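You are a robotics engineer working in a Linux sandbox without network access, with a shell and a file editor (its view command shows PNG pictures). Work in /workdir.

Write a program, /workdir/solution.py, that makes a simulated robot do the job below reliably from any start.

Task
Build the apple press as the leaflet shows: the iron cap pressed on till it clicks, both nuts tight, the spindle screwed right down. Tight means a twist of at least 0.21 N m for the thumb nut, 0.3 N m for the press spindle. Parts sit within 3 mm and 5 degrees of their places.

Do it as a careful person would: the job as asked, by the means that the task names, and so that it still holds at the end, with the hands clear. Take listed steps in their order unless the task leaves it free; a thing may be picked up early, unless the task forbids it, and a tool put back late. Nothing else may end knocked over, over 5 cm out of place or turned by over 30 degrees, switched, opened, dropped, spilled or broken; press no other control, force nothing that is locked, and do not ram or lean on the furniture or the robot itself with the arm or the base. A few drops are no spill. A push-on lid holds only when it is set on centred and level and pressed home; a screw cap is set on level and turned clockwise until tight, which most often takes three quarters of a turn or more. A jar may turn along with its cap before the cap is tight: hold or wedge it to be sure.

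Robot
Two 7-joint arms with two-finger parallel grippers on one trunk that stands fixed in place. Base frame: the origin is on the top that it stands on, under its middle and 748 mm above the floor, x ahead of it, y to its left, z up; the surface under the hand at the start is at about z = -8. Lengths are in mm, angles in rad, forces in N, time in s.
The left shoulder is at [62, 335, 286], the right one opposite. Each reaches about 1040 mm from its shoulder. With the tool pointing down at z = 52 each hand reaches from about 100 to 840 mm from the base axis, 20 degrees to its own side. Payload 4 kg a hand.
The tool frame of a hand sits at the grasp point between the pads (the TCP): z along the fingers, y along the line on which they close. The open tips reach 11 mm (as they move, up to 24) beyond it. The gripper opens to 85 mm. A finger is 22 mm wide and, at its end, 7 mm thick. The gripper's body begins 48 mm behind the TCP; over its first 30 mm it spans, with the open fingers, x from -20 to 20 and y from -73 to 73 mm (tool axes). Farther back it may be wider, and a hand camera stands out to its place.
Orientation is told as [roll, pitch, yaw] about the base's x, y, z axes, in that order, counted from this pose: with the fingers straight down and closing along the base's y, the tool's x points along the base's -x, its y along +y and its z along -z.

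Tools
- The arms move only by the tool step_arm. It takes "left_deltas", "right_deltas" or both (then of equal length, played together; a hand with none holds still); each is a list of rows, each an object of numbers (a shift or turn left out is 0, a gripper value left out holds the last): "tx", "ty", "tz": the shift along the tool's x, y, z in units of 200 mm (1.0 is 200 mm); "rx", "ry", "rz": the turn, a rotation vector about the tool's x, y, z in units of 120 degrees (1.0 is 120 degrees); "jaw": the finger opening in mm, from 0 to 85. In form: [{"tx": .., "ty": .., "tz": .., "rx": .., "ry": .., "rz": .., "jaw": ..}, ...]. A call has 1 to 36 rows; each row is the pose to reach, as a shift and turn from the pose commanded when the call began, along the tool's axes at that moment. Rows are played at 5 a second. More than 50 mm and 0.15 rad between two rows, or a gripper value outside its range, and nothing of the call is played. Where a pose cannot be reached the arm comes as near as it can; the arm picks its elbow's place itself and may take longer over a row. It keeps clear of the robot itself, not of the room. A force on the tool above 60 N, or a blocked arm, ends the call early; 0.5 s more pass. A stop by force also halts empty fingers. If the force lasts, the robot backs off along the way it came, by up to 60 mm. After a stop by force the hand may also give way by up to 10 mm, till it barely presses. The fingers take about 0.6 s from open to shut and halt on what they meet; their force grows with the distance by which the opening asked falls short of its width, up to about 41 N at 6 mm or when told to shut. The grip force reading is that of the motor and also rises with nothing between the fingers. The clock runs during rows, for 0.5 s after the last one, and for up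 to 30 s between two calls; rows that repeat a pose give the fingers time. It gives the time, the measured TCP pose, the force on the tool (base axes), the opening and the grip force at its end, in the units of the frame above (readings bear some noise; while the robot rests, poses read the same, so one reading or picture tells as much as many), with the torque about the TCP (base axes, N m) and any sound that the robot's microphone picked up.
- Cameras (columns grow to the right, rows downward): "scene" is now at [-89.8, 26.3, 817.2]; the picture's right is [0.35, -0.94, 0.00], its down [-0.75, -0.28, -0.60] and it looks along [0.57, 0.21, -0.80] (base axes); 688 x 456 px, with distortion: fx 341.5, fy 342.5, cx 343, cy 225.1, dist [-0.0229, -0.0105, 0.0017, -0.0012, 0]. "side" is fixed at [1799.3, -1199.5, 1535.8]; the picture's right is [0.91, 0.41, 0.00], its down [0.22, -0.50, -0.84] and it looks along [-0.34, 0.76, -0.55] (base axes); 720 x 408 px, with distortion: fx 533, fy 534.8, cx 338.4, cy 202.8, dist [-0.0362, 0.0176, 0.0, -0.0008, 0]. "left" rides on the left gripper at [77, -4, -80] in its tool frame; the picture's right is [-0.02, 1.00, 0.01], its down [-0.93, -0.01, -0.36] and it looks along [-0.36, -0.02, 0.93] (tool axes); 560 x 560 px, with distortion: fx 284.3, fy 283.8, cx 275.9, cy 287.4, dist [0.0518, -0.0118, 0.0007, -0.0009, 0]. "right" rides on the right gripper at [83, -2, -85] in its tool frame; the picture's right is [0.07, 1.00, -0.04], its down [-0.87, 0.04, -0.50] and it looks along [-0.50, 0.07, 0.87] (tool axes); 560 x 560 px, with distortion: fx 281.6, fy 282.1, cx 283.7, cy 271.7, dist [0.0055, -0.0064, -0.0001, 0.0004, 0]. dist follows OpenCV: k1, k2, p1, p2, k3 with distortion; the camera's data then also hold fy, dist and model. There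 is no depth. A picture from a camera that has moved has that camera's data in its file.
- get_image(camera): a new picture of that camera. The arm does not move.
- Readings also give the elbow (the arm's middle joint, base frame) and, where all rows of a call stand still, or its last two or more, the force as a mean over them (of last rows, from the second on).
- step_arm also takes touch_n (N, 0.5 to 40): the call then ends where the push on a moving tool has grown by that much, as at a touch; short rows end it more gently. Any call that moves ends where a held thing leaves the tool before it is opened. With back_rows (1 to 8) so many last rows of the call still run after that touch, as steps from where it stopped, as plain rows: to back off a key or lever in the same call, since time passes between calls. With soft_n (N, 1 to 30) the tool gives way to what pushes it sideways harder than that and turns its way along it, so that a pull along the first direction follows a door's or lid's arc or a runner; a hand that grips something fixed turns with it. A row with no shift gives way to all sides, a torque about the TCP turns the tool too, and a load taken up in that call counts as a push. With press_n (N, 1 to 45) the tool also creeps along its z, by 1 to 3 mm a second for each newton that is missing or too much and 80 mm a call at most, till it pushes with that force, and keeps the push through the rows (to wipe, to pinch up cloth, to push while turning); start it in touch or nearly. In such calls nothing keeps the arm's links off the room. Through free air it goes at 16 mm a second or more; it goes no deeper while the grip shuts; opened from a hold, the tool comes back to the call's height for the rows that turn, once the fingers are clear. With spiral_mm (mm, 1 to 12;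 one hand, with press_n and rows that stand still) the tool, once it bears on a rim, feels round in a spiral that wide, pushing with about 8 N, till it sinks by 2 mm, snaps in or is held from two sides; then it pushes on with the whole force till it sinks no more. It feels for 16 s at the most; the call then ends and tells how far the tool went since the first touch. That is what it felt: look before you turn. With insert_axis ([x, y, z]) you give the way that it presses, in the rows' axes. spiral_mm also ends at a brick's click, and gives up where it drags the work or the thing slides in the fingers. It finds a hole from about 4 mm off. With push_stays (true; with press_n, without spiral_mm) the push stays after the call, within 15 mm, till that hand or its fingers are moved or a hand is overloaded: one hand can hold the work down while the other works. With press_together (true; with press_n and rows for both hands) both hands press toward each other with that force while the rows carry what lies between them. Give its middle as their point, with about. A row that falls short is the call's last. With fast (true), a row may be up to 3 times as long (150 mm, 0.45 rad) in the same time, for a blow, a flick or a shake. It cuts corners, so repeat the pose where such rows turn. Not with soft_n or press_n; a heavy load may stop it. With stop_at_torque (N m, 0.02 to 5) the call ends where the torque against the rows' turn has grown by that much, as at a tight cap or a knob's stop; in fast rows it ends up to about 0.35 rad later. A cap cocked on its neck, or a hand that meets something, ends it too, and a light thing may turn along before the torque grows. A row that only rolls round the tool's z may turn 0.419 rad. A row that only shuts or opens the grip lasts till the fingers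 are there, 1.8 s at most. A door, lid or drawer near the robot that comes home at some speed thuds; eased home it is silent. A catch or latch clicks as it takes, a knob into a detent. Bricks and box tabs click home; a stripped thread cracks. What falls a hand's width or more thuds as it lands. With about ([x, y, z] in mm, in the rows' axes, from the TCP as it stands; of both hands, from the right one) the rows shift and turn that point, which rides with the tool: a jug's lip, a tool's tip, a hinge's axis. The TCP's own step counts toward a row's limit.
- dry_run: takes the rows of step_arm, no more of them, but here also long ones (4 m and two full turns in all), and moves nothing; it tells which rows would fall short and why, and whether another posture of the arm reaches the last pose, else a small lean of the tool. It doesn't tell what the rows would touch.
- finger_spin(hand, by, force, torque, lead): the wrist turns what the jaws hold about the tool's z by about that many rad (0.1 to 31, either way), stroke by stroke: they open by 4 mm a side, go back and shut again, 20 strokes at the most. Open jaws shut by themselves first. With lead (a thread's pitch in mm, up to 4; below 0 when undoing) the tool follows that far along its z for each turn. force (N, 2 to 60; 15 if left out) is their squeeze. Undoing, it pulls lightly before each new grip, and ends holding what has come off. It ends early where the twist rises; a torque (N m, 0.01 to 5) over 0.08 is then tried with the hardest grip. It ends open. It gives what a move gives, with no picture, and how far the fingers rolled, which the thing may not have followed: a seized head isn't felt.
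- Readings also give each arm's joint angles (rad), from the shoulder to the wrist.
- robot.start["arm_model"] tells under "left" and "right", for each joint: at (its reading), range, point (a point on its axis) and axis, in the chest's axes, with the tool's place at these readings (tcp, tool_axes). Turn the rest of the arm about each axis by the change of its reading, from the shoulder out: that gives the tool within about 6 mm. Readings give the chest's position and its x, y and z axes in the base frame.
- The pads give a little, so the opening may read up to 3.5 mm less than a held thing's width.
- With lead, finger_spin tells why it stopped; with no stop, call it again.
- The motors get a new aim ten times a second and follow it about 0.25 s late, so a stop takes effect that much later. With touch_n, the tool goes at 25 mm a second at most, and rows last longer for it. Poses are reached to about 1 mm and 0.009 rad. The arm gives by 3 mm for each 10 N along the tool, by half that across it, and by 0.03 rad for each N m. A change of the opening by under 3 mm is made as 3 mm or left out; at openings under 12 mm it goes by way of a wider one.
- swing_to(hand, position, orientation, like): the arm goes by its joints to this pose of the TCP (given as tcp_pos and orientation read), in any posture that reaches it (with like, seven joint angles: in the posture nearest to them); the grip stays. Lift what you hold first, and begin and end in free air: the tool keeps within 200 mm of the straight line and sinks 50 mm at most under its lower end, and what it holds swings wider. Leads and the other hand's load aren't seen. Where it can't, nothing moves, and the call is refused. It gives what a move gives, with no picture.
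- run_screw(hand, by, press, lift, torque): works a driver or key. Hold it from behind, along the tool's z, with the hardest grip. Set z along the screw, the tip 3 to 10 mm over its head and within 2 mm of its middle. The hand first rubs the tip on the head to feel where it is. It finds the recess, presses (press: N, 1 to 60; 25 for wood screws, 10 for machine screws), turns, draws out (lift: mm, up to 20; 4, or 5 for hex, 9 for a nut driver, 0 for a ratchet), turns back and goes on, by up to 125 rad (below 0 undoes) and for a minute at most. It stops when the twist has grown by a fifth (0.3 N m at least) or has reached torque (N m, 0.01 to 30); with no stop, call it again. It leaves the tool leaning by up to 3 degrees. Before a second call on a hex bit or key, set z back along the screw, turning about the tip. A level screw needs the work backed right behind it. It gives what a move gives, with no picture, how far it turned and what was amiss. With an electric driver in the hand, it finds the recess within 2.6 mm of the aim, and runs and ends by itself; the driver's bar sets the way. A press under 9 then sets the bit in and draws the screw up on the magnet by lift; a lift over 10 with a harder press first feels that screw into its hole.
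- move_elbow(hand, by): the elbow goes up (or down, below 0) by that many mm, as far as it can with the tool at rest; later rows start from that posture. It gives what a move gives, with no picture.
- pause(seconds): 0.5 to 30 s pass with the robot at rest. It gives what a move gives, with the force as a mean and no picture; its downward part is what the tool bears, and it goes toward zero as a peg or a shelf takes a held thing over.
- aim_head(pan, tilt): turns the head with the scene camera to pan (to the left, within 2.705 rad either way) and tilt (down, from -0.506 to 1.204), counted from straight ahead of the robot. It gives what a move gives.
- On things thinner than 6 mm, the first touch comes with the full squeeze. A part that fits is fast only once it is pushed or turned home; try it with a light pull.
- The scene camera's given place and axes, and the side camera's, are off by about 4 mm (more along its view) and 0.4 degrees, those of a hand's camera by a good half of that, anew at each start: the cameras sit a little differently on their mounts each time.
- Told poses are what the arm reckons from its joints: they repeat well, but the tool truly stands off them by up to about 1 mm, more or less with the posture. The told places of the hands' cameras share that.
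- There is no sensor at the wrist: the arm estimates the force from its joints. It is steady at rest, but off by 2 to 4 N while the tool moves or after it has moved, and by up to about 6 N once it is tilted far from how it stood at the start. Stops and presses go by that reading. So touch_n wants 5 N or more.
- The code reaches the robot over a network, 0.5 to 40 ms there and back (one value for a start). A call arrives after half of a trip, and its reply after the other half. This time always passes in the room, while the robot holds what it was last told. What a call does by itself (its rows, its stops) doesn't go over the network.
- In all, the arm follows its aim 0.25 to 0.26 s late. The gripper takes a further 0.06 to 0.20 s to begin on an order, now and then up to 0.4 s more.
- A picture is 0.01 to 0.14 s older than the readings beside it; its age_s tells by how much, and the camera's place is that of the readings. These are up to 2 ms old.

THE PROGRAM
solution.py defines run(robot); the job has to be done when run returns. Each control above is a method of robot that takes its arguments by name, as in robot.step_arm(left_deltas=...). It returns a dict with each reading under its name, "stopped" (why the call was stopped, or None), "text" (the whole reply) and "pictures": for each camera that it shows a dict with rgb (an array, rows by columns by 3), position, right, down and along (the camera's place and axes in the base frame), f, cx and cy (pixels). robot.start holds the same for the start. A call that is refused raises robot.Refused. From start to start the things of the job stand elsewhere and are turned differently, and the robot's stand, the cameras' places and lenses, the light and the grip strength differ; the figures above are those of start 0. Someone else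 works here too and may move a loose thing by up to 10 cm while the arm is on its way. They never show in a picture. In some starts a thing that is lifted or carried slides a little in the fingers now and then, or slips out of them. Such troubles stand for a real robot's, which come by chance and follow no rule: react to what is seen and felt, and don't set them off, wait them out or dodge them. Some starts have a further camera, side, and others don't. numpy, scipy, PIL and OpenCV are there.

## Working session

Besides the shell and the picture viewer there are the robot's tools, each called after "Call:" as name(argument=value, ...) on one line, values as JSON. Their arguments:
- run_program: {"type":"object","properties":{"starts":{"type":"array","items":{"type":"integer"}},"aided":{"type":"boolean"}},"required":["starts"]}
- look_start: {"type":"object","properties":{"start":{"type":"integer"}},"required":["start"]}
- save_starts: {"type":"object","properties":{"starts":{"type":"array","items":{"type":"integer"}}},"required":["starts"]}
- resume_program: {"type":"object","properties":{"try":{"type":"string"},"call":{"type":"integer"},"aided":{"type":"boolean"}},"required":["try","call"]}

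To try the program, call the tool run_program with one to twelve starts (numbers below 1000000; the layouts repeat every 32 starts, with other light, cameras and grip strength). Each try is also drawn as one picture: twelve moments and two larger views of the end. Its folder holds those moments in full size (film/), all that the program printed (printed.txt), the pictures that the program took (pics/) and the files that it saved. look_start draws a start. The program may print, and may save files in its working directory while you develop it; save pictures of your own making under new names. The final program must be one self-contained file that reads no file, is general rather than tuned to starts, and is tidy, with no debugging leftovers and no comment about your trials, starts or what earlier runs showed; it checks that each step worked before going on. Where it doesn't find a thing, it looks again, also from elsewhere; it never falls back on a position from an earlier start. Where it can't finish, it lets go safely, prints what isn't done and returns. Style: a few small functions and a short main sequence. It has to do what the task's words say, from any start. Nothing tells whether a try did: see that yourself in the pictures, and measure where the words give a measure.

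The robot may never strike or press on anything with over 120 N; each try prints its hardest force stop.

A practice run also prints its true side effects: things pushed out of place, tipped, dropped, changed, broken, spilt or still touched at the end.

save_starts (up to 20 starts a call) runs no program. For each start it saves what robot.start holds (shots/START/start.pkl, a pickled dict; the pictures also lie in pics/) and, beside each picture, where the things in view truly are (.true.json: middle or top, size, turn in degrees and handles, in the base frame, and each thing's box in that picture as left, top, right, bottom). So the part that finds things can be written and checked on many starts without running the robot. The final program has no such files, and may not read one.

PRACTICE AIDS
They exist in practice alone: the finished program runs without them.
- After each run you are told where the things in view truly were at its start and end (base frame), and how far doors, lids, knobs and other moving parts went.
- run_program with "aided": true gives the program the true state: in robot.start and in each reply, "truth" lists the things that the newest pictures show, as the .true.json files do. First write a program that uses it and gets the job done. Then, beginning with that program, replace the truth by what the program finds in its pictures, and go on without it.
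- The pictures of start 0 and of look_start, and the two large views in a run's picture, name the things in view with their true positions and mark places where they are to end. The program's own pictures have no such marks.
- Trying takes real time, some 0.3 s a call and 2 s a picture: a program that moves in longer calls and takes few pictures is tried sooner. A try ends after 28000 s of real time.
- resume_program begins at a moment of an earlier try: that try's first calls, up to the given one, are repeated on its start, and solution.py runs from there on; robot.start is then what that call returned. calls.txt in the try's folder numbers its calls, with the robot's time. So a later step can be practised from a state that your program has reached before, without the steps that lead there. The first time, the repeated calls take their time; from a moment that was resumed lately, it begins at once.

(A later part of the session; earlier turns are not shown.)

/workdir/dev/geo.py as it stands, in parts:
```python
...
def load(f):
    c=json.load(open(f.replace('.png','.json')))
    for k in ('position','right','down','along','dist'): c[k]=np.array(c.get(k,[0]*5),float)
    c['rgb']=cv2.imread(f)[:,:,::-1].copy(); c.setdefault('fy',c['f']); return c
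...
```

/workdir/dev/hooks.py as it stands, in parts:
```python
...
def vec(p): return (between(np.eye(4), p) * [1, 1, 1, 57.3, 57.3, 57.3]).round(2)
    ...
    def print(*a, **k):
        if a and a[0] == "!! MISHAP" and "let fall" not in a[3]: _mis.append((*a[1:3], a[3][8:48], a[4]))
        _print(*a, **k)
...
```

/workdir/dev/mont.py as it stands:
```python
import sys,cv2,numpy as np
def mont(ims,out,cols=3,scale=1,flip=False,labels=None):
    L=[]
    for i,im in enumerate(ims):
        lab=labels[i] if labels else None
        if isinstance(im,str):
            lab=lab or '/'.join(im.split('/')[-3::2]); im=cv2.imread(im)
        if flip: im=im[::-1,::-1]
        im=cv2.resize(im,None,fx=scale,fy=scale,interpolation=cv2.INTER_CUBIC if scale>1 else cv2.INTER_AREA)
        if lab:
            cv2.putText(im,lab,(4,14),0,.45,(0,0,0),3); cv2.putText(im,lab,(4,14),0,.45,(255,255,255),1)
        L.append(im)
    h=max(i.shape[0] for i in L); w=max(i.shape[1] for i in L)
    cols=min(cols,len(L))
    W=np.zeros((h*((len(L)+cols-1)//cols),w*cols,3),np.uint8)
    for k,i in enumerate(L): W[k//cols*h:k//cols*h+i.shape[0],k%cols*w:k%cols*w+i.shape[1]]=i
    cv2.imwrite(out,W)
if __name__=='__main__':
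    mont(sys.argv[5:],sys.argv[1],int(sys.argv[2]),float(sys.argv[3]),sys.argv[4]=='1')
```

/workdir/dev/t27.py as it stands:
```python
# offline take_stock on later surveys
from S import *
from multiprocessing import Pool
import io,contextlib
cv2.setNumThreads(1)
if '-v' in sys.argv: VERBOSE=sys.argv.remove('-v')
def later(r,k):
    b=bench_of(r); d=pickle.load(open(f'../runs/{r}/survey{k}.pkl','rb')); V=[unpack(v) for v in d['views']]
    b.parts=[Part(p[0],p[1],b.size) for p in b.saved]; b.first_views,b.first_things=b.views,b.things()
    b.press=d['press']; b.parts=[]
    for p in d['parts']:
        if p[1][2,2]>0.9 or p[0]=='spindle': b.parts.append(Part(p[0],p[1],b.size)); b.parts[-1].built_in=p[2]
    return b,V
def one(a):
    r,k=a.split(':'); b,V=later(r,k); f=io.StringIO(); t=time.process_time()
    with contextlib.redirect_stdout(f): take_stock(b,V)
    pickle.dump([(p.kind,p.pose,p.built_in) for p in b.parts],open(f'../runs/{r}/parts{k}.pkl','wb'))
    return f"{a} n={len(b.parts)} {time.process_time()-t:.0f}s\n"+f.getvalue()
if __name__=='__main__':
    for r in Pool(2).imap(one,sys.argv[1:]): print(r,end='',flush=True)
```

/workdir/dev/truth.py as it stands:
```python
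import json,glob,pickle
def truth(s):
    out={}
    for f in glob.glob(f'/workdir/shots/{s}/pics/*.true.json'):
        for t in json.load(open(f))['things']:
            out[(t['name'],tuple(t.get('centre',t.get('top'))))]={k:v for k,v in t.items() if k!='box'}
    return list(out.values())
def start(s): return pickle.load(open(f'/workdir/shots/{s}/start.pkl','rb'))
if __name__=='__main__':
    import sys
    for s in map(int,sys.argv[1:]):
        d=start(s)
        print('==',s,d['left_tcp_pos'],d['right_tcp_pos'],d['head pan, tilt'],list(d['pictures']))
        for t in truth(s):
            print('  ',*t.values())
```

```bash
cd /workdir/dev && cat tight.py at.py; python3 tight.py 028; grep -n -A60 "== hoop" ../runs/028_start69/printed.txt | cut -c1-230
```

```text
import sys,glob,re
for r in sorted(glob.glob(f'/workdir/runs/{sys.argv[1]}_*')):
    s=open(r+'/printed.txt').read()
    if '== nut' not in s: continue
    print(r[-7:], 'built' if 'press is built' in s else 'NOT', re.search(r' shut .* (\S+) \[\]',s)[1], 'idle', re.findall(r'idle (\S+)',s))
    for l in s[s.index('== nut'):].splitlines():
        if 'seated' in l:
            a,b=l.split('seated'); print('    ',len(a.split()),':',' '.join(a.split()[-14:]),'|',re.sub(' +',' ',b))
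# at.py RUN t0 t1 [x0,y0,x1,y1] [scale] [cols]: the pictures taken between two times -> view/a.png
import sys,glob,cv2
sys.path.insert(0,'/workdir/dev')
from mont import mont
def pics(run,t0,t1):
    T=[float(l.split()[1]) for l in open(f'/workdir/runs/{run}/calls.txt') if 'get_image' in l]
    F=sorted((f for f in glob.glob(f'/workdir/runs/{run}/pics/*.png') if '/000_' not in f),key=lambda f:int(f.split('/')[-1].split('_')[0]))
    return [(t,f) for t,f in zip(T,F) if t0<=t<=t1]
if __name__=='__main__':
    a=sys.argv[1:]+[None]*3; P=pics(a[0],float(a[1]),float(a[2])); x0,y0,x1,y1=map(int,(a[3] or '0,0,560,560').split(','))
    mont([cv2.imread(f)[y0:y1,x0:x1] for t,f in P],'/workdir/view/a.png',int(a[5] or 4),float(a[4] or .7),labels=[f"{t} {f.split('/')[-1]}" for t,f in P])
start58 built 33.6 idle ['-0.06', '-0.06', '-0.06']
     31 : -7 5 7 -1 -0 3 9 6 35 19 33 35 44 48^ |  [ 0.03 0.31 -0.4 -0.25 -0.17 9.51] 0.65
     34 : -1 6 18 -5 6 5 6 9 23 40 36 42 41 45^ |  [-0.08 -0.2 -0.17 0.09 0.15 35.35] 0.57
     19 : 20 29 29 37 28 31 30 41 40 42 50 50 49 53 |  [ -0.19 -0.09 0.64 -0.18 -1.51 -175.37] 0.65
start59 built 36.1 idle ['0.01', '0.04', '0.08']
     39 : -6 -4 -15 2 -0 -7 15 22 25 31 35 44 41 44^ |  [ -0.12 0.07 -0.38 0.15 0.04 -136.71] 0.66
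     45 : 9 4 4 2 11 -2 -0 7 8 20 40 45^ 51^ 50^ |  [ 0.08 0.15 0.16 -0.17 0.21 -19.8 ] 0.63
     36 : 28 31 31 21 22 19 24 23 30 45 46 52 59 65 |  [ 0.71 0.5 1.01 -0.59 -0.12 21.39] 0.61
start60 built 23.4 idle ['0.0', '0.05', '0.01', '0.01', '0.04', '0.06']
     6 : 14 47 46^ 29^ 36^ 33^ |  [ 0.83 0.38 -0.55 0.45 -0.13 170.18] 0.62
     40 : 21^ 15^ 23^ 27^ 23^ 21^ 26^ 14^ 16^ 13 27 28 38 37^ |  [ -0.16 -0.84 -0.14 0.39 -0.3 -31.93] 0.6
     13 : 7 13 27^ 16^ 24^ 34^ 39^ 42^ 47^ 41^ 48^ 47^ 49^ |  [ -0.31 0.31 0.89 -1.17 -0.64 -10.2 ] 0.57
start61 built 21.3 idle ['-0.02', '-0.01', '0.0']
     46 : 20^ 26^ 27^ 19^ 24^ 15^ 19^ -3^ -14 -4 18 23 35^ 50^ |  [ 0.27 0.01 -0.19 -0.28 -0.2 -159.52] 0.61
     36 : 14 26 37^ 29^ 36^ 38^ 34^ 20^ 29^ 20^ 27^ 29^ 24^ 19^ |  [ 0.1 -0.09 -0.01 -0.5 0.14 -159.3 ] 0.72
     12 : 11 26 18 21 31 29 38 40 42 51^ 63^ 60^ |  [ -0. -0.49 0.6 -0.37 0.02 -163.79] 0.61
start62 built 36.7 idle ['-0.05', '0.01', '0.03']
     43 : 13 15 17 8 6 11 18 21 8 10 43 47^ 38^ 40^ |  [ 0.02 0.13 -0.16 -0.5 -0.06 -96.02] 0.66
     35 : -8 -3 2 -6 10 17 24 20 26 36^ 33^ 38^ 47^ 51^ |  [ 0.21 -0.28 0.09 -0.02 0.14 50.45] 0.69
     30 : 32 37 31 37 39 35^ 30^ 28^ 30^ 35^ 41^ 37 40 51^ |  [ -0. 0.52 1.03 0.61 0.47 -78.56] 0.68
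start63 built 17.3 idle ['-0.1', '-0.05', '-0.02']
     58 : -2 -17 5 19 3 18 7 21 8 33 31 43^ 43^ 43^ |  [ 0.06 0.2 -0.19 -0.17 0.16 67.73] 0.63
     70 : 10^ 13^ 12^ -13^ 11^ 4^ 11^ -10^ 12^ 20 34^ 39^ 41^ 45^ |  [-0.46 0.06 0.26 -0.2 -0.02 1.42] 0.65
     20 : 26 24 19 28 11 21 31 27 49 53 50 43 36 37^ |  [ 0.37 -0.06 0.54 0. -0.65 -37.15] 0.56
start64 built 33.8 idle ['-0.11', '-0.07', '-0.11']
     33 : -7 10 16 18 7 36 12 38 21 37 22 46 43^ 53^ |  [ 0.09 -0.21 -0.47 0.18 0.24 65.94] 0.64
     29 : -12 -8 9 2 -1 12 8 26 20 -15 33 35^ 49^ 53^ |  [ 0.65 -0.25 0.05 -0.36 -0.3 -156.75] 0.69
     28 : 19 23 25 40 39 29 37 35 37 41 30 38 37^ 27^ |  [ 0.42 -0.23 0.85 0.12 -0.21 38.85] 0.64
start67 built 36.9 idle ['-0.09', '-0.06', '-0.07']
     39 : 1 -1 6 7 -10 -4 7 4 -5 3 18 48 60 40 |  [ -0.39 -0.08 -0.42 -0.12 -0.06 -17.15] 0.62
     47 : -3 2 -13 7 2 14 20 6 21 23 48 53 25 41 |  [ -0.41 -0.24 0.41 -0.33 -0.27 -173.73] 0.68
     31 : 42 26 7 5 37 29 50 31 40 51 42 29 61 51 |  [ 0.21 -0.07 0.86 -0.21 -0.69 67.22] 0.63
start68 built 27.9 idle ['-0.04', '-0.08', '-0.1']
     48 : 18 12 14 22 11 18^ 45^ 28^ 28^ 42^ 35^ 33^ 19^ 35^ |  [ -0.6 0.74 -0.12 -0.18 -0.37 -111.93] 0.66
     97 : 21 4 2 1 -12 -4 13 10 39 37 41 31^ 32^ 33^ |  [-0.14 0.14 0.01 -0.38 0.03 0.29] 0.69
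     31 : 15 16 38 40 29 36 39 41^ 38^ 34^ 35^ 30^ 15^ 30^ |  [ 0. 0.39 0.76 -0.24 -0.1 56.06] 0.63
start70 NOT 31.5 idle ['-0.01', '0.08']
     26 : 9 15 28 17 8 10 1 25 28 34 37^ 29^ 45^ 39^ |  [ 0.34 0.38 0.04 -0.02 0.21 -118.66] 0.65
     47 : 29^ 32^ 21^ 28 14 0 -15 -7 -9 3 22 37^ 52^ 48^ |  [ 0.24 -0.67 -0.09 -0.18 0.16 34.14] 0.74
start71 built 20.3 idle ['-0.03', '0.03', '-0.03']
     30 : -1 -7 5 4 1 1 5^ 30^ 41^ 29^ 36^ 43^ 29^ 31^ |  [ 0.16 0.56 -0.14 -0.19 0.06 -168.16] 0.63
     118 : 15^ 15^ 9^ 10^ 9^ 9^ 13^ 11^ 2^ 16 25 29 37 34^ |  [-0.2 0.1 -0.02 0.32 0.07 41.26] 0.64
     23 : 1 16 8 13 17 27 33^ 41^ 39^ 41^ 50^ 49^ 49^ 54^ |  [ 0.17 0.33 1.49 0.53 -0.28 103.12] 0.66
117:== hoop right 0 0 0.0 True
118-       pregrasp [-0.22  0.25 -0.1  -0.04  0.02 -0.01] (0.79, 198)
119- 527.5 at [-0.42  0.37  0.1  -0.19 -0.23  0.19] f [-0.9 -1.2  1.4] t [ 0.28 -0.2   0.1 ] o 32.4 0.1 []
120- 528.6 shut 14.9 [-0.22  0.47 -0.1   0.1  -0.24 -0.1 ] f [-0.3 -0.5  0.2] t [ 0.13 -0.09  0.05] o 13.9 22.6 []
121-       hold [ 2.36  0.7  -1.32 -0.2  -0.23  0.08] 0.76
122-       host [-0.1  -0.29 -0.54  0.    0.   -0.27] (0.67, 589)
123-       down [-1.34 -0.51  6.35 -0.18  0.25 -0.02] [-1.4 -1.7  0.6]
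124-       seated [ 0.16 -0.29 -0.21  0.15  0.05  0.  ] 0.8
125-== plunger right 12 0 0.0 True
126- 555.1 travel off [-1.46 -1.07 54.66 -0.14  0.03 -1.03] f [-1.8  0.1 -0.2] t [-0.18 -0.32  0.06] o 43.2 0.0 ['right hand out of reach, approached as far as the arm can: row 20 (row 20: the arm would meet the other arm; short b
127-       elbow 39 38 right hand out of reach, approached as far as the arm can: row 1
128- 556.7 travel off [-1.36 -1.07 55.16 -0.04  0.16 -1.01] f [-1.8  0.  -0.1] t [-0.16 -0.32  0.07] o 43.2 0.1 ['right hand out of reach, approached as far as the arm can: row 1 (row 1: the arm would meet the other arm; short by 
129- 569.4 travel off [-2.06 -3.07 28.16 -0.17  0.32  1.15] f [-1.6  0.9 -1. ] t [-0.05 -0.11 -0.03] o 43.2 0.1 ['right hand out of reach, approached as far as the arm can: row 13 (row 13: the arm would meet the other arm; short b
130-!! MISHAP 13 1 Failed('the arm did not get there') 569.4 ['right hand out of reach, approached as far as the arm can: row 13 (row 13: the arm would meet the other arm; short by 5.0 mm and 0.017 rad)']
131-       in seat? [-0.75  1.47 -0.07  1.23  0.29  0.06] 0.25
132-       gone nut 0.42 [663.83  14.17   9.59]
133-       gone nut 0.4 [606.97  34.71   9.4 ]
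134-       found nut 0.42 0.8 [664.  14.  10.] [-0.  0.  1.]
135-       found nut 0.4 0.8 [607.  35.   9.] [0. 0. 1.]
136-   [survey2]
137-== plunger right 12 0 0.0 True
138- 669.2 travel off [-0.84  0.01 55.91  0.03 -0.43 -1.21] f [-0.9  0.7  0.9] t [ 0.01 -0.05  0.17] o 43.2 0.0 ['right hand out of reach, approached as far as the arm can: row 2 (row 2: the arm would meet the other arm; short by 
139-       elbow 44 43 right hand out of reach, approached as far as the arm can: row 1
140- 670.7 travel off [-0.84  0.11 56.11  0.03 -0.43 -1.21] f [-0.9  0.9  0.8] t [-0.02 -0.07  0.16] o 43.2 0.1 ['right hand out of reach, approached as far as the arm can: row 1 (row 1: the arm would meet the other arm; short by 
141-       elbow 33 33 right hand out of reach, approached as far as the arm can: row 1
142-       pregrasp [-0.1  -1.25 -0.19 -1.35  0.24 -0.57] (0.65, 188)
143- 687.1 at [ 0.13 -0.06  0.3   0.04 -0.04 -0.2 ] f [-0.9  0.6 -1.1] t [-0.23 -0.11  0.02] o 43.2 0.0 []
144- 688.0 shut 26.1 [ 0.23 -0.06  0.3  -0.09 -0.07 -0.2 ] f [-0.7  0.6 -0.8] t [-0.29 -0.1   0.02] o 25.9 22.9 []
145-       elbow 43 43 right hand out of reach, approached as far as the arm can: row 1
146- 692.7 travel off [-314.26  266.5  -129.5    -1.64  -14.57  -88.12] f [-0.8  0.5 -2.2] t [-0.16 -0.12 -0.13] o 25.9 23.2 ['right hand out of reach, approached as far as the arm can: row 1 (row 1: the arm would meet the other a
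147-       elbow 43 43 right hand out of reach, approached as far as the arm can: row 1
148- 694.5 travel off [-314.16  266.5  -129.5    -1.64  -14.57  -88.12] f [-0.9  0.5 -2.2] t [-0.15 -0.13 -0.11] o 25.9 23.4 ['right hand out of reach, approached as far as the arm can: row 1 (row 1: the arm would meet the other a
149-       hold [-0.64  0.03  0.69 -0.03 -0.07 -0.  ] 0.75
150-       host [-0.03 -0.2  -0.22  0.    0.   -0.03] (0.67, 512)
151-       down [-0.06 -0.15 -0.98  0.19 -0.04 -0.11] [-3.  -0.5  2.4]
152-       seated [ 0.15  0.37 -0.13 -0.11  0.04  0.01] 0.69
153-== cap left 0 0 0.0 True
154-       pregrasp [ 0.23  0.03 -0.06 -0.    0.03 -0.  ] (0.81, 73)
155- 740.6 at [ 0.63  0.05 -0.19 -0.1  -0.02  0.01] f [-2.8  1.4 -3.2] t [-0.12 -0.45 -0.15] o 50.4 0.0 []
156- 741.7 shut 33.4 [ 0.73  0.05 -0.09 -0.09 -0.14 -0.1 ] f [-2.7  1.2 -3.2] t [-0.08 -0.45 -0.15] o 33.1 22.8 []
157-       hold [-0.82 -0.17  0.33 -0.03  0.8   0.  ] 0.68
158-       host [ 0.28 -0.01  0.29  0.    0.   -0.04] (0.68, 788)
159-       down [-0.01 -0.34  0.09 -0.47  0.24 -0.17] [-1.6 -0.6  5.5]
160-  ** 764.3 heard: snap
161- 764.3 click 158.7  f [-4.9  0.3 13.6] t [ 0.23 -0.21 -0.12] o 0.0 13.1 ['heard: snap']
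162-       seated [-0.1  -0.33 -1.22  0.63 -3.39  0.07] 0.69
163-!! MISHAP 15 1 Failed('the beam cannot be gripped where it lies') 766.7 []
164-       in seat? [0.39 0.35 0.48 0.58 0.02 0.24] 0.14
165-       gone beam 0.44 [ 820.65 -222.07   13.81]
166-       found beam 0.44 0.73 [ 821. -222.   14.] [-0.  0.  1.]
167-   [survey3]
168-== beam left 60 60 2.3 False
169-       pregrasp [ 0.59 -0.28 -0.01 -0.   -0.14 -0.07] (0.78, 143)
170- 902.7 at [-0.3  -0.41  0.16 -0.12 -0.06 -0.04] f [-1.4  2.4  0.8] t [ 0.13 -0.29 -0.1 ] o 45.1 0.0 []
171- 904.3 shut 27.6 [-0.1  -0.91  0.16  0.29  0.04 -0.07] f [-2.   1.4  0.2] t [ 0.14 -0.51 -0.11] o 28.1 22.5 []
172-  ** 908.5 stopped in row 5 (left hand): the held thing left the tool; the commanded pose is now the measured one
173-!! MISHAP 15 2 Failed('the beam slipped out of the fingers') 908.5 ['stopped in row 5 (left hand): the held thing left the tool; the commanded pose is now the measured one']
174-       in seat? [-0.07  0.68  0.76  0.38  0.09  0.33] 0.15
175-       gone spindle 0.32 [303.28 310.32   9.67]
176-       gone beam 0.26 [ 814.87 -218.86   13.95]
177-       found beam 0.62 0.73 [ 815. -219.   14.] [-0.  0.  1.]
```

```bash
cd /workdir/dev && sed -n 178,200p ../runs/028_start69/printed.txt | cut -c1-200; cat t38.py; grep -h "press " ../runs/028_start69/printed.txt | cut -c1-250
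```

```text
       found spindle 0.32 0.73 [303. 310.  10.] [-0.28  0.94  0.2 ]
   [survey4]
!! MISHAP 15 3 Failed('the beam cannot be gripped where it lies') 963.0 []
       in seat? [ 0.18  0.14  0.38  0.5  -0.09 -0.11] 0.14
       gone beam 0.44 [ 814.66 -219.     13.97]
       found beam 0.44 0.73 [ 815. -219.   14.] [-0.  0.  1.]
   [survey5]
!! MISHAP 15 4 Failed('the beam cannot be gripped where it lies') 1044.4 []
       in seat? [ 0.03  0.65 -0.09  1.62  0.07  0.03] 0.15
       gone spindle 0.33 [302.43 309.53   9.7 ]
       gone beam 0.32 [ 815.03 -218.76   13.75]
       found beam 0.32 0.73 [ 815. -219.   14.] [-0.  0.  1.]
       found spindle 0.33 0.67 [302. 310.  10.] [-0.28  0.94  0.2 ]
   [survey6]
!! MISHAP 15 5 Failed('the beam cannot be gripped where it lies') 1141.2 []
Not done: beam, nut, spindle (the beam cannot be gripped where it lies).
                                                                                                                                                                                                        
SUMMARY [(13, 1, "the arm did not get there')", 569.4), (15, 1, 'the beam cannot be gripped where it lies', 766.7), (15, 2, "the beam slipped out of the fingers')", 908.5), (15, 3, 'the beam cannot be
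# t38.py RUN K x,y,z [x,y,z...]: crops round points in survey K with the known parts drawn
from t27 import *
r,k=sys.argv[1:3]; b=bench_of(r); d=pickle.load(open(f'../runs/{r}/survey{k if k!="1" else ""}.pkl','rb')); V=[unpack(v) for v in d['views']]
P=[Part(p[0],p[1],b.size) for p in d['parts']]; ims=[]
for a in sys.argv[3:]:
    c=np.array(eval(a),float); W=sorted((v for v in V if v.shows(c[None])[0]),key=lambda v:norm(v.eye-c))
    for v in (W*5)[:5]:
        uv=v.pixels(c); R=80*v.focal[0]/norm(v.eye-c); s=150/R
        im=cv2.warpAffine(np.uint8(v.image.clip(0,255))[:,:,::-1],np.array([[s,0,150-s*uv[0]],[0,s,150-s*uv[1]]]),(300,300),flags=cv2.INTER_CUBIC)
        for p in P:
            if norm(p.middle()-c)<70:
                for q in (v.pixels(v.edges_of(p.shape.at(p.pose))[:,:3])-uv)*s+150: cv2.circle(im,tuple(np.int32(q)),1,(255,0,0),-1)
        ims.append(im)
mont(ims,'../view/a.png',5)
       press spotted 0.81
       press [487.26 -41.21   3.97   0.     0.    40.34] 0.933 [ 1.18 -0.19  2.51 -0.03  0.3  -0.1 ] [ 0.91 -0.73  0.62 -0.01 -0.02 -0.04] (0.85, 5063) (0.85, 3325)
```

View /workdir/runs/028_start69/film.png

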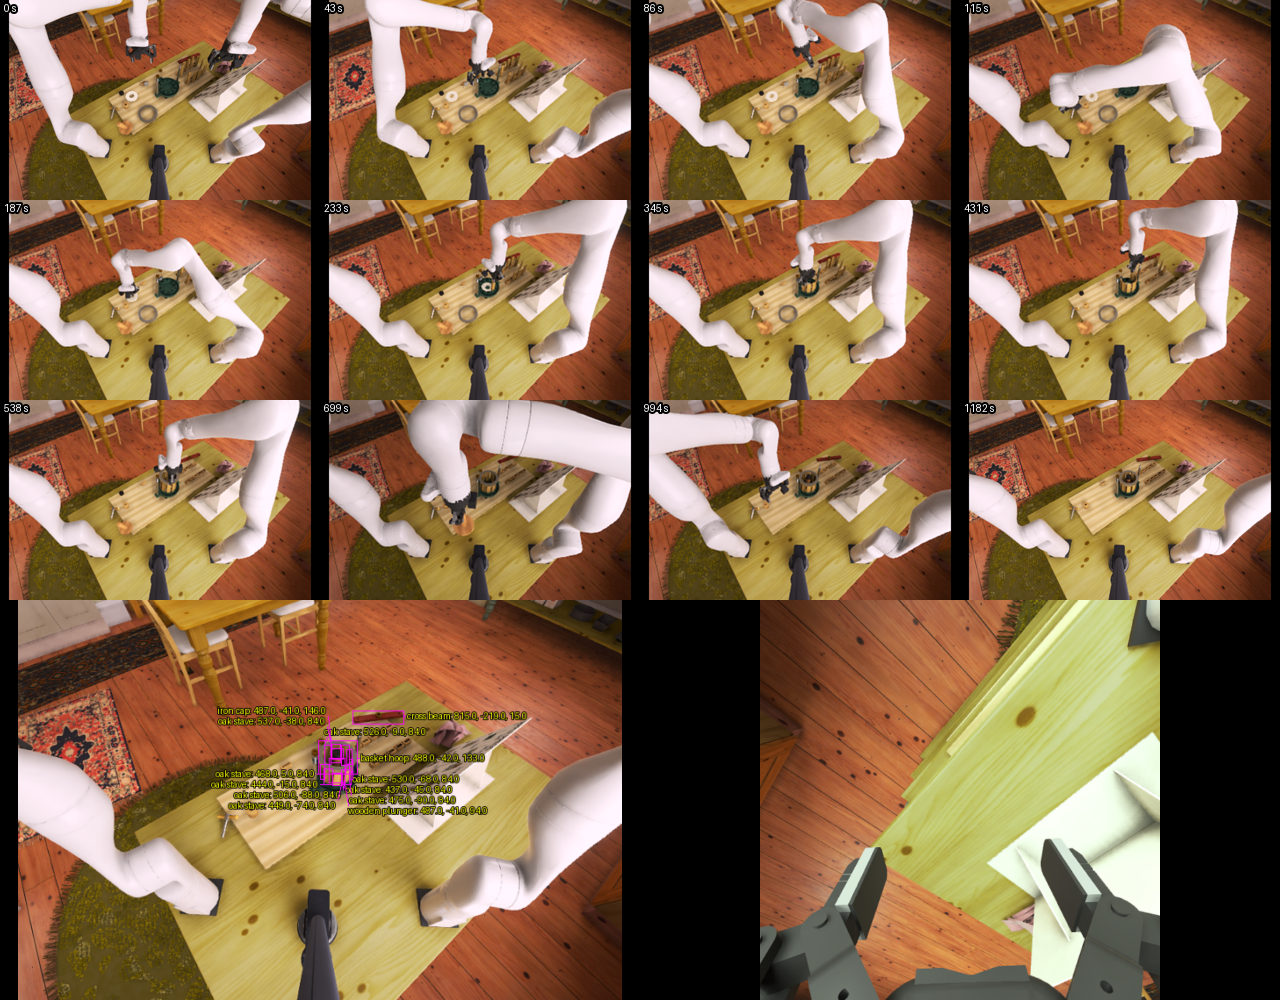

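```bash
cd /workdir/runs && grep -c "would meet" 02[5-8]*/printed.txt | grep -v ":0"; grep -h "== plunger\|== beam" 028_start{58,61}/printed.txt; grep -n "MISHAP" 028_start70/printed.txt | cut -c1-150; awk '/MISHAP 10 1/{for(i=NR-22;i<NR;i++)print a[i]; f=1} {a[NR]=$0} f{print; if(/== hoop/)exit}' 028_start70/printed.txt | cut -c1-190
```

```text
028_start69/printed.txt:8
== plunger right 9 0 0.0 True
== beam right 25 30 0.0 True
== plunger right 5 15 0.0 True
== beam right 30 30 1.0 True
125:!! MISHAP 10 1 Failed('the stave does not go into its place') 577.9 []
157:!! MISHAP 11 1 Failed('the stave cannot be gripped where it lies') 723.2 []
164:!! MISHAP 11 2 Failed('the stave is no longer where it was') 839.5 []
288:!! MISHAP 18 1 Failed('the fingers met something beside the spindle') 1680.0 ["stopped in row 2 (left hand): the force on the tool changed by as m
295:!! MISHAP 18 2 Failed('the fingers met something beside the spindle') 1796.8 ["stopped in row 2 (left hand): the force on the tool changed by as m
302:!! MISHAP 18 3 Failed('the fingers met something beside the spindle') 1914.1 ["stopped in row 2 (left hand): the force on the tool changed by as m
308:!! MISHAP 18 4 Failed('the spindle is no longer where it was') 2031.4 []
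317:!! MISHAP 18 5 Failed('the fingers met something beside the spindle') 2154.9 ["stopped in row 1 (left hand): the force on the tool changed by as m
       host [ 0.48  0.43 -0.44  0.    0.   -0.05] (0.64, 616)
       down [-0.77  0.2   0.93 -0.29  0.17  0.07] [ 0.3 -1.7  6.6]
       seated [ 0.04  0.25  0.41  0.2   0.16 -0.29] 0.71
== stave right 45 45 8.8 False
       pregrasp [ 0.14  0.3  -0.06  0.03 -0.07 -0.31] (0.71, 66)
 503.2 at [ 0.35 -0.8   0.19  0.01  0.18  0.18] f [ 1.6  0.3 -0.4] t [-0.08  0.24  0.32] o 41.5 0.1 []
 504.9 shut 24.7 [ 0.55 -0.8   0.49 -0.03  0.06  0.22] f [ 1.7  0.1 -0.5] t [-0.06  0.24  0.27] o 24.8 35.5 []
       hold [ 0.09 -0.2   4.59 -0.01  3.8   0.06] 0.33
       host [-0.02  1.5   0.76  0.    0.    0.17] (0.18, 222)
       down [ 0.53 -0.24 16.66 -0.38  0.32  0.03] [ 1.6 -0.7  1.4]
 532.5 spiral  f [-0.1  3.4  5.2] t [ 0.22 -0.19  0.15] o 24.8 36.1 ['the right tool went since the first touch: [1.3, 1.7, -3.2]']
       down [ 2.22 -1.67 13.29 -0.09 -0.33  1.01]
       hold [-3.81  0.72 -3.34 -0.09  3.48 -0.01] 0.68
       host [0.4  1.45 1.03 0.   0.   0.16] (0.2, 200)
       down [-0.63 -1.81 17.4  -4.67  0.18  0.01] [5.3 1.  0.9]
 554.7 spiral  f [-0.3  1.   6.7] t [0.09 0.07 0.3 ] o 24.8 35.4 ['the right tool went since the first touch: [2.3, -0.8, -2.2]']
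       down [-2.35 -3.7  15.29 -4.38 -0.23  3.72]
       hold [-2.47 -0.11 -2.67 -0.08  3.27  0.18] 0.69
       host [ 0.33 -0.03  0.17  0.    0.    0.02] (0.13, 252)
       down [-0.68 -2.31 19.07 -7.14  0.27  0.31] [ 3.9 -1.2  0.6]
 576.8 spiral  f [-0.4 -2.6  6.9] t [0.09 0.2  0.14] o 24.8 36.1 ['the right tool went since the first touch: [3.7, -0.6, -2.8]']
       down [-2.53 -5.29 16.25 -6.58  0.36  3.43]
!! MISHAP 10 1 Failed('the stave does not go into its place') 577.9 []
 582.0 travel off [-71.56 -11.62  59.69  -1.88   0.05  -1.59] f [-0.1  0.  -0.5] t [ 0.15 -0.27  0.19] o 24.8 35.6 ['right hand out of reach, approached as far as the arm can: row 14 (row 14
 583.8 travel off [-69.76 -11.72  59.19  -2.48  -0.21  -1.66] f [-0.6 -0.8  0.2] t [ 0.18 -0.32  0.21] o 24.8 35.9 ['right hand out of reach, approached as far as the arm can: row 6 (row 6: 
 592.0 travel off [-71.06 -12.02  58.89  -2.09   0.29  -1.77] f [ 1.4 -0.7 -0.6] t [ 0.17 -0.19  0.09] o 24.8 35.8 ['right hand out of reach, approached as far as the arm can: row 5 (row 5: 
       in seat? [ 0.33  0.17  0.19  0.4  -0.49  1.52] 0.18
       gone hoop 0.17 [383.65 275.43  17.28]
       gone beam 0.22 [ 663.69 -231.7    16.96]
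       gone plunger 0.09 [421.61 459.1   30.58]
       gone stave 0.15 [ 419.01 -221.49   61.98]
       gone stave 0.18 [ 477.42 -225.53   62.01]
       gone cap 0.08 [710.19 302.56  13.86]
       gone nut 0.05 [666.26   0.27  12.62]
       gone nut 0.04 [677.05  99.26  12.73]
       gone spindle 0.19 [551.1  374.27  17.02]
       found stave 0.42 0.57 [ 494. -279.   61.] [0.   0.09 1.  ]
       found stave 0.28 0.73 [ 482. -277.    4.] [-0.13 -0.12  0.98]
       found hoop 0.74 0.73 [382. 259.  18.] [0.18 0.   0.98]
       found beam 0.65 0.73 [ 665. -251.   17.] [0. 0. 1.]
       found plunger 0.56 0.77 [422. 433.  33.] [-0. -0.  1.]
       found cap 0.7 0.8 [703. 290.  14.] [-0.  0.  1.]
       found nut 0.4 0.8 [670. -17.  13.] [0. 0. 1.]
       found nut 0.34 0.8 [678.  81.  13.] [0. 0. 1.]
       found spindle 0.42 0.8 [552. 354.  17.] [-0.06  1.    0.08]
   [survey2]
== stave right 5 0 0.0 True
       pregrasp [ 1.04  0.86 -0.05  0.12  0.01 -0.02] (0.72, 87)
 701.8 at [-0.62  0.09  0.13  0.15 -0.02  0.02] f [1. 0. 0.] t [ 0.09 -0.01  0.26] o 25.6 0.0 []
 703.0 shut 8.6 [0.18 0.29 0.13 0.21 0.16 0.02] f [-1.  -0.2  1.2] t [ 0.09  0.03 -0.01] o 8.4 35.7 []
       hold [ 1.08  0.27 -0.78  0.13  0.29  0.24] 0.76
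       host [ 0.53  0.01 -0.68  0.    0.   -0.02] (0.67, 582)
       down [-0.06 -0.35  0.72 -0.02  0.06  0.41] [-1.1 -0.9  7.6]
       seated [0.15 0.28 0.63 0.15 0.18 0.33] 0.78
!! MISHAP 11 1 Failed('the stave cannot be gripped where it lies') 723.2 []
       in seat? [-0.66 -0.13  0.71  0.35 -1.88  1.58] 0.21
       gone stave 0.12 [ 481.85 -280.32   62.54]
       found stave 0.42 0.57 [ 420. -227.   62.] [-0.  0.  1.]
   [survey3]
== stave right 0 0 0.0 True
       pregrasp [ 1.09  2.41  0.   -0.11  0.02 -3.39] (0.3, 113)
!! MISHAP 11 2 Failed('the stave is no longer where it was') 839.5 []
       in seat? [ 0.29  0.06  0.   -0.24 -1.21  1.03] 0.17
       gone hoop 0.14 [381.35 257.05  16.62]
       gone beam 0.22 [ 661.28 -246.8    17.19]
       gone plunger 0.1 [420.37 435.04  32.76]
       gone nut 0.05 [663.75 -16.4   12.73]
       gone nut 0.04 [673.59  82.94  12.61]
       gone spindle 0.2 [549.06 350.73  17.26]
       gone stave 0.14 [ 425.82 -229.28   62.2 ]
       found stave 0.36 0.67 [ 418. -245.   62.] [ 0. -0.  1.]
       found hoop 0.75 0.8 [375. 243.  17.] [-0.16 -0.05  0.99]
       found beam 0.64 0.67 [ 663. -266.   17.] [0. 0. 1.]
       found plunger 0.59 0.77 [419. 416.  33.] [-0.  0.  1.]
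       found nut 0.36 0.8 [668. -33.  13.] [0. 0. 1.]
       found nut 0.33 0.8 [675.  65.  13.] [0. 0. 1.]
       found spindle 0.4 0.8 [549. 339.  17.] [-0.06  1.    0.08]
   [survey4]
== stave right 0 0 0.0 True
       pregrasp [ 0.07  0.18 -0.01 -0.02 -0.05 -0.73] (0.79, 112)
 939.3 at [ 0.14  0.53  0.17 -0.17  0.01 -0.08] f [ 0.8 -0.5  0.9] t [ 0.32 -0.11  0.16] o 25.9 0.1 []
 940.2 shut 8.6 [ 0.14  0.53 -0.03 -0.17  0.01 -0.08] f [ 0.8 -0.2  1. ] t [ 0.3  -0.16  0.13] o 8.8 35.8 []
       hold [ 0.68  0.67 -0.42 -0.03  0.47  0.17] 0.74
       host [ 0.66  0.16 -0.78  0.    0.    0.2 ] (0.63, 568)
       down [-0.28 -0.24  1.36  0.03  0.07 -0.32] [0.5 0.6 2.5]
       seated [-0.11  0.53  0.68 -0.07  0.09 -0.55] 0.76
== hoop right 10 0 0.0 True
```

```bash
cd /workdir/runs && head -24 028_start70/printed.txt | cut -c1-190; sed -n 281,318p 028_start70/printed.txt | cut -c1-190
```

```text
       press spotted 0.69
       seen z 6.9
       press [521.97  85.21   6.87   0.     0.     0.96] 0.959 [ 0.06 -0.02  0.83 -0.19  0.07 -0.17] [ 1.05 -1.01 -0.24 -0.01  0.24 -0.1 ] (0.74, 5241) (0.84, 3569)
       found hoop 0.71 0.8 [385. 281.  18.] [0.18 0.01 0.98]
       found beam 0.58 0.8 [ 666. -230.   17.] [-0. -0.  1.]
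       found ring 0.78 0.8 [641. 270.  11.] [-0. -0.  1.]
       found plunger 0.56 0.8 [426. 455.  33.] [-0.    0.01  1.  ]
       found stave 0.45 0.8 [509. -63.  62.] [-0.  0.  1.]
       found stave 0.41 0.8 [ 504. -124.   62.] [-0. -0.  1.]
       found stave 0.41 0.8 [ 589. -166.   62.] [-0. -0.  1.]
       found stave 0.39 0.8 [ 590. -254.   62.] [-0. -0.  1.]
       found stave 0.38 0.8 [587. -78.  62.] [ 0. -0.  1.]
       found stave 0.38 0.8 [ 570. -212.   62.] [-0. -0.  1.]
       found stave 0.37 0.8 [ 567. -110.   62.] [ 0. -0.  1.]
       found stave 0.37 0.8 [ 489. -212.   62.] [ 0. -0.  1.]
       found stave 0.36 0.8 [ 488. -167.   62.] [-0. -0.  1.]
       found stave 0.31 0.77 [ 478. -224.   62.] [-0.  0.  1.]
       found cap 0.69 0.8 [706. 311.  14.] [0. 0. 1.]
       found nut 0.47 0.8 [672.   4.  13.] [-0. -0.  1.]
       found nut 0.37 0.8 [680. 102.  13.] [ 0. -0.  1.]
       found spindle 0.42 0.8 [554. 376.  17.] [-0.06  1.    0.08]
       found sieve 0.5 0.8 [657. 189.  28.] [-0. -0.  1.]
   [survey1]
== sieve left 0 0 0.0 True
1 19 15 25 11 9 4 5 9 3 7 10 9 1 7 2 23 13 15 14 -4 -1 -1 6 24 13 11 7 14 -2 14 3 -10 5 4 3 7 4 11 -2 12 2 5        stands [  -0.25    0.2     0.78    0.04   -0.11 -161.91] [ 0.17 -0.26  0.0
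1606.9 hold 3 [-0.08  0.02 -0.45  0.14 -0.34 -0.28] f [2.  2.4 1. ] t [0.2  0.07 0.21] o 28.1 35.7 []
-1 0 -12 7 2 21 14 17 11 4 13 -2 6 -14 8 13 -11 3 9 10 -10 13 14 23 29 34 38 22 31 19 -1 23 32^ 29^ 32^ 21^ 28 14 0 -15 -7 -9 3 22 37^ 52^ 48^        seated [ 0.24 -0.67 -0.09 -0.18  0.16 34
       studied [549. 338.  17.] [-0.06  1.    0.08] 0.36
== spindle left 2 85 1.7 True
       pregrasp [-0.33 -1.42 -0.09 -1.25 -0.28 -1.78] (0.57, 143)
1680.0 at [ 6.07  0.33 25.98  0.63 -1.48 -0.1 ] f [-1.6 -0.5  3.6] t [ 0.11 -0.17 -0.04] o 28.8 0.0 ["stopped in row 2 (left hand): the force on the tool changed by as much as was asked; the
!! MISHAP 18 1 Failed('the fingers met something beside the spindle') 1680.0 ["stopped in row 2 (left hand): the force on the tool changed by as much as was asked; the commanded pose now lie
       in seat? [ 0.6   0.33 22.26  0.27 -0.24  1.04] 0.22
   [survey5]
       studied [548. 338.  17.] [-0.06  1.    0.08] 0.32
== spindle left 2 85 1.7 True
       pregrasp [-0.37  0.28  0.35  0.3   0.35 -0.13] (0.35, 128)
1796.8 at [ 5.36 -0.57 24.69 -0.01 -1.43 -0.33] f [-0.4 -0.8  3.3] t [0.13 0.1  0.  ] o 29.5 0.0 ["stopped in row 2 (left hand): the force on the tool changed by as much as was asked; the co
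!! MISHAP 18 2 Failed('the fingers met something beside the spindle') 1796.8 ["stopped in row 2 (left hand): the force on the tool changed by as much as was asked; the commanded pose now lie
       in seat? [ 0.27  0.   21.87  0.46 -0.27 -0.85] 0.19
   [survey6]
       studied [549. 338.  17.] [-0.06  1.    0.08] 0.33
== spindle left 2 85 1.7 True
       pregrasp [-0.   -1.35  0.07 -1.18 -0.39 -2.04] (0.52, 143)
1914.1 at [ 6.54  0.49 25.46  0.12 -1.22  0.1 ] f [-1.2 -1.9  3.4] t [ 0.4   0.   -0.05] o 28.8 0.1 ["stopped in row 2 (left hand): the force on the tool changed by as much as was asked; the
!! MISHAP 18 3 Failed('the fingers met something beside the spindle') 1914.1 ["stopped in row 2 (left hand): the force on the tool changed by as much as was asked; the commanded pose now lie
       in seat? [ 0.31  0.36 22.68  0.1  -0.57 -0.15] 0.2
   [survey7]
       studied [549. 338.  17.] [-0.06  1.    0.08] 0.32
== spindle left 2 85 1.7 True
       pregrasp [-0.44  0.32 -0.31  0.29  0.4   0.06] (0.32, 129)
!! MISHAP 18 4 Failed('the spindle is no longer where it was') 2031.4 []
       in seat? [ 0.48  0.43 22.1   0.2  -0.27  0.41] 0.22
       gone spindle 0.25 [548.68 338.33  17.27]
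       found spindle 0.25 0.8 [549. 338.  17.] [-0.06  1.    0.08]
   [survey8]
       studied [548. 338.  17.] [-0.06  1.    0.08] 0.24
== spindle left 3 85 3.7 True
       pregrasp [ 0.14  0.2   0.06  0.21 -0.07 -1.71] (0.44, 131)
2154.9 at [ 1.07 -0.44 27.66  0.51 -0.43  0.12] f [-0.8 -0.6  4.7] t [ 0.08 -0.12  0.15] o 28.1 0.0 ["stopped in row 1 (left hand): the force on the tool changed by as much as was asked; the
!! MISHAP 18 5 Failed('the fingers met something beside the spindle') 2154.9 ["stopped in row 1 (left hand): the force on the tool changed by as much as was asked; the commanded pose now lie
Not done: spindle (the fingers met something beside the spindle).
```

View /workdir/runs/028_start70/film.png

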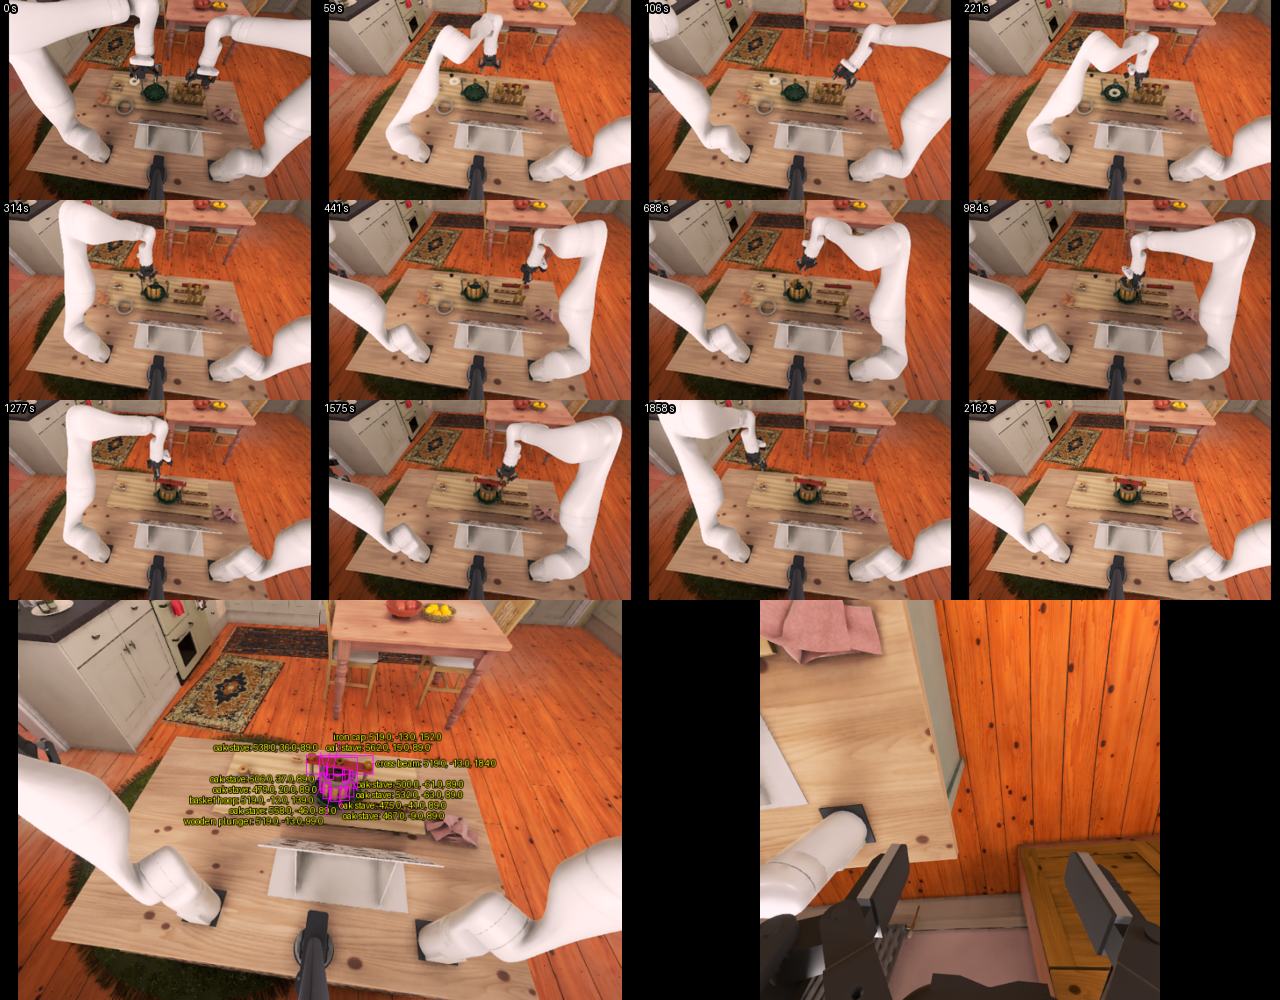

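```bash
cd /workdir/runs && grep "host\| at \[" 028_start70/printed.txt | awk '/ at /{printf "\n%s ", $1} /host/{sub(/.*host /,""); gsub(/ +/," "); printf "%s ", $0}' | cut -c1-260; ls 028_start70/film; cd ../dev; python3 - <<'E'
from S import *
for k in ['',2,3,4,5,6,7,8]:
    d=pickle.load(open(f'../runs/028_start70/survey{k}.pkl','rb')); print(k,vec(d['press']))
F=sorted(glob.glob('../runs/028_start70/film/*'))
im=cv2.imread(F[0]); print(im.shape); h,w=im.shape[:2]
mont([cv2.imread(f)[int(h*.3):int(h*.7),int(w*.25):int(w*.8)] for f in F[:12]],'../view/a.png',3,1.3,labels=[f.split('/')[-1] for f in F[:12]])
E
```

```text
171.0 [-0.08 -0.11 0.05 0. 0. -0.03] (0.88, 560) 
199.5 [-0.01 -0.14 0.15 0. 0. 0.01] (0.79, 465) 
224.0 [-0.2 -0.47 0.32 0. 0. 0.04] (0.8, 791) 
252.5 [-0.27 0.36 -0.07 0. 0. 0.01] (0.77, 786) 
274.9 [ 0.08 -0.34 0.02 0. 0. -0.17] (0.76, 755) 
296.8 [0.09 0.18 0.18 0. 0. 0.13] (0.74, 865) 
322.9 [ 0.38 0.04 -0.41 0. 0. -0.01] (0.7, 595) 
352.2 [-0.52 0.08 -0.24 0. 0. 0.03] (0.7, 859) 
395.0 [ 0.48 -0.14 -0.48 0. 0. 0.07] (0.66, 584) 
443.7 [ 0.48 0.43 -0.44 0. 0. -0.05] (0.64, 616) 
503.2 [-0.02 1.5 0.76 0. 0. 0.17] (0.18, 222) [0.4 1.45 1.03 0. 0. 0.16] (0.2, 200) [ 0.33 -0.03 0.17 0. 0. 0.02] (0.13, 252) 
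701.8 [ 0.53 0.01 -0.68 0. 0. -0.02] (0.67, 582) 
939.3 [ 0.66 0.16 -0.78 0. 0. 0.2 ] (0.63, 568) 
975.9 [ 0.11 -0.46 -0.37 0. 0. -0.09] (0.65, 558) 
1007.0 [ 0. 0.32 0.21 0. 0. -0.17] (0.56, 529) 
1042.2 [ 0.37 -0.13 0.47 0. 0. 0.23] (0.54, 875) 
1086.8 [-0.07 0.53 0.06 0. 0. -0.27] (0.61, 419) 
1116.7 [ 0.06 -0.1 0.28 0. 0. 0.12] (0.68, 530) [0.11 0.28 0.58 0. 0. 0.02] (0.54, 619) [ 0.11 0.11 0.15 0. 0. -0.03] (0.57, 847) 
1399.5 [-0. -0.3 0.35 0. 0. -0.21] (0.54, 565) [ 0.46 -0.35 -0.06 0. 0. 0.03] (0.66, 693) [ 0.1 -0.18 0.04 0. 0. -0.01] (0.62, 666) 
1680.0 
1796.8 
1914.1 
2154.9 
00_0s.png
01_59s.png
02_106s.png
03_221s.png
04_314s.png
05_441s.png
06_688s.png
07_984s.png
08_1277s.png
09_1575s.png
10_1858s.png
11_2162s.png
 [521.97  85.21   6.87   0.     0.     0.96]
2 [520.08  63.63   6.87   0.     0.     0.98]
3 [520.03  63.69   6.87   0.     0.     0.92]
4 [519.05 -12.41   6.87   0.     0.    -3.56]
5 [518.77 -13.16   6.87   0.     0.    -3.69]
6 [518.77 -13.06   6.87   0.     0.    -3.7 ]
7 [518.86 -13.13   6.87   0.     0.    -3.68]
8 [518.78 -13.14   6.87   0.     0.    -3.7 ]
(400, 640, 3)
```

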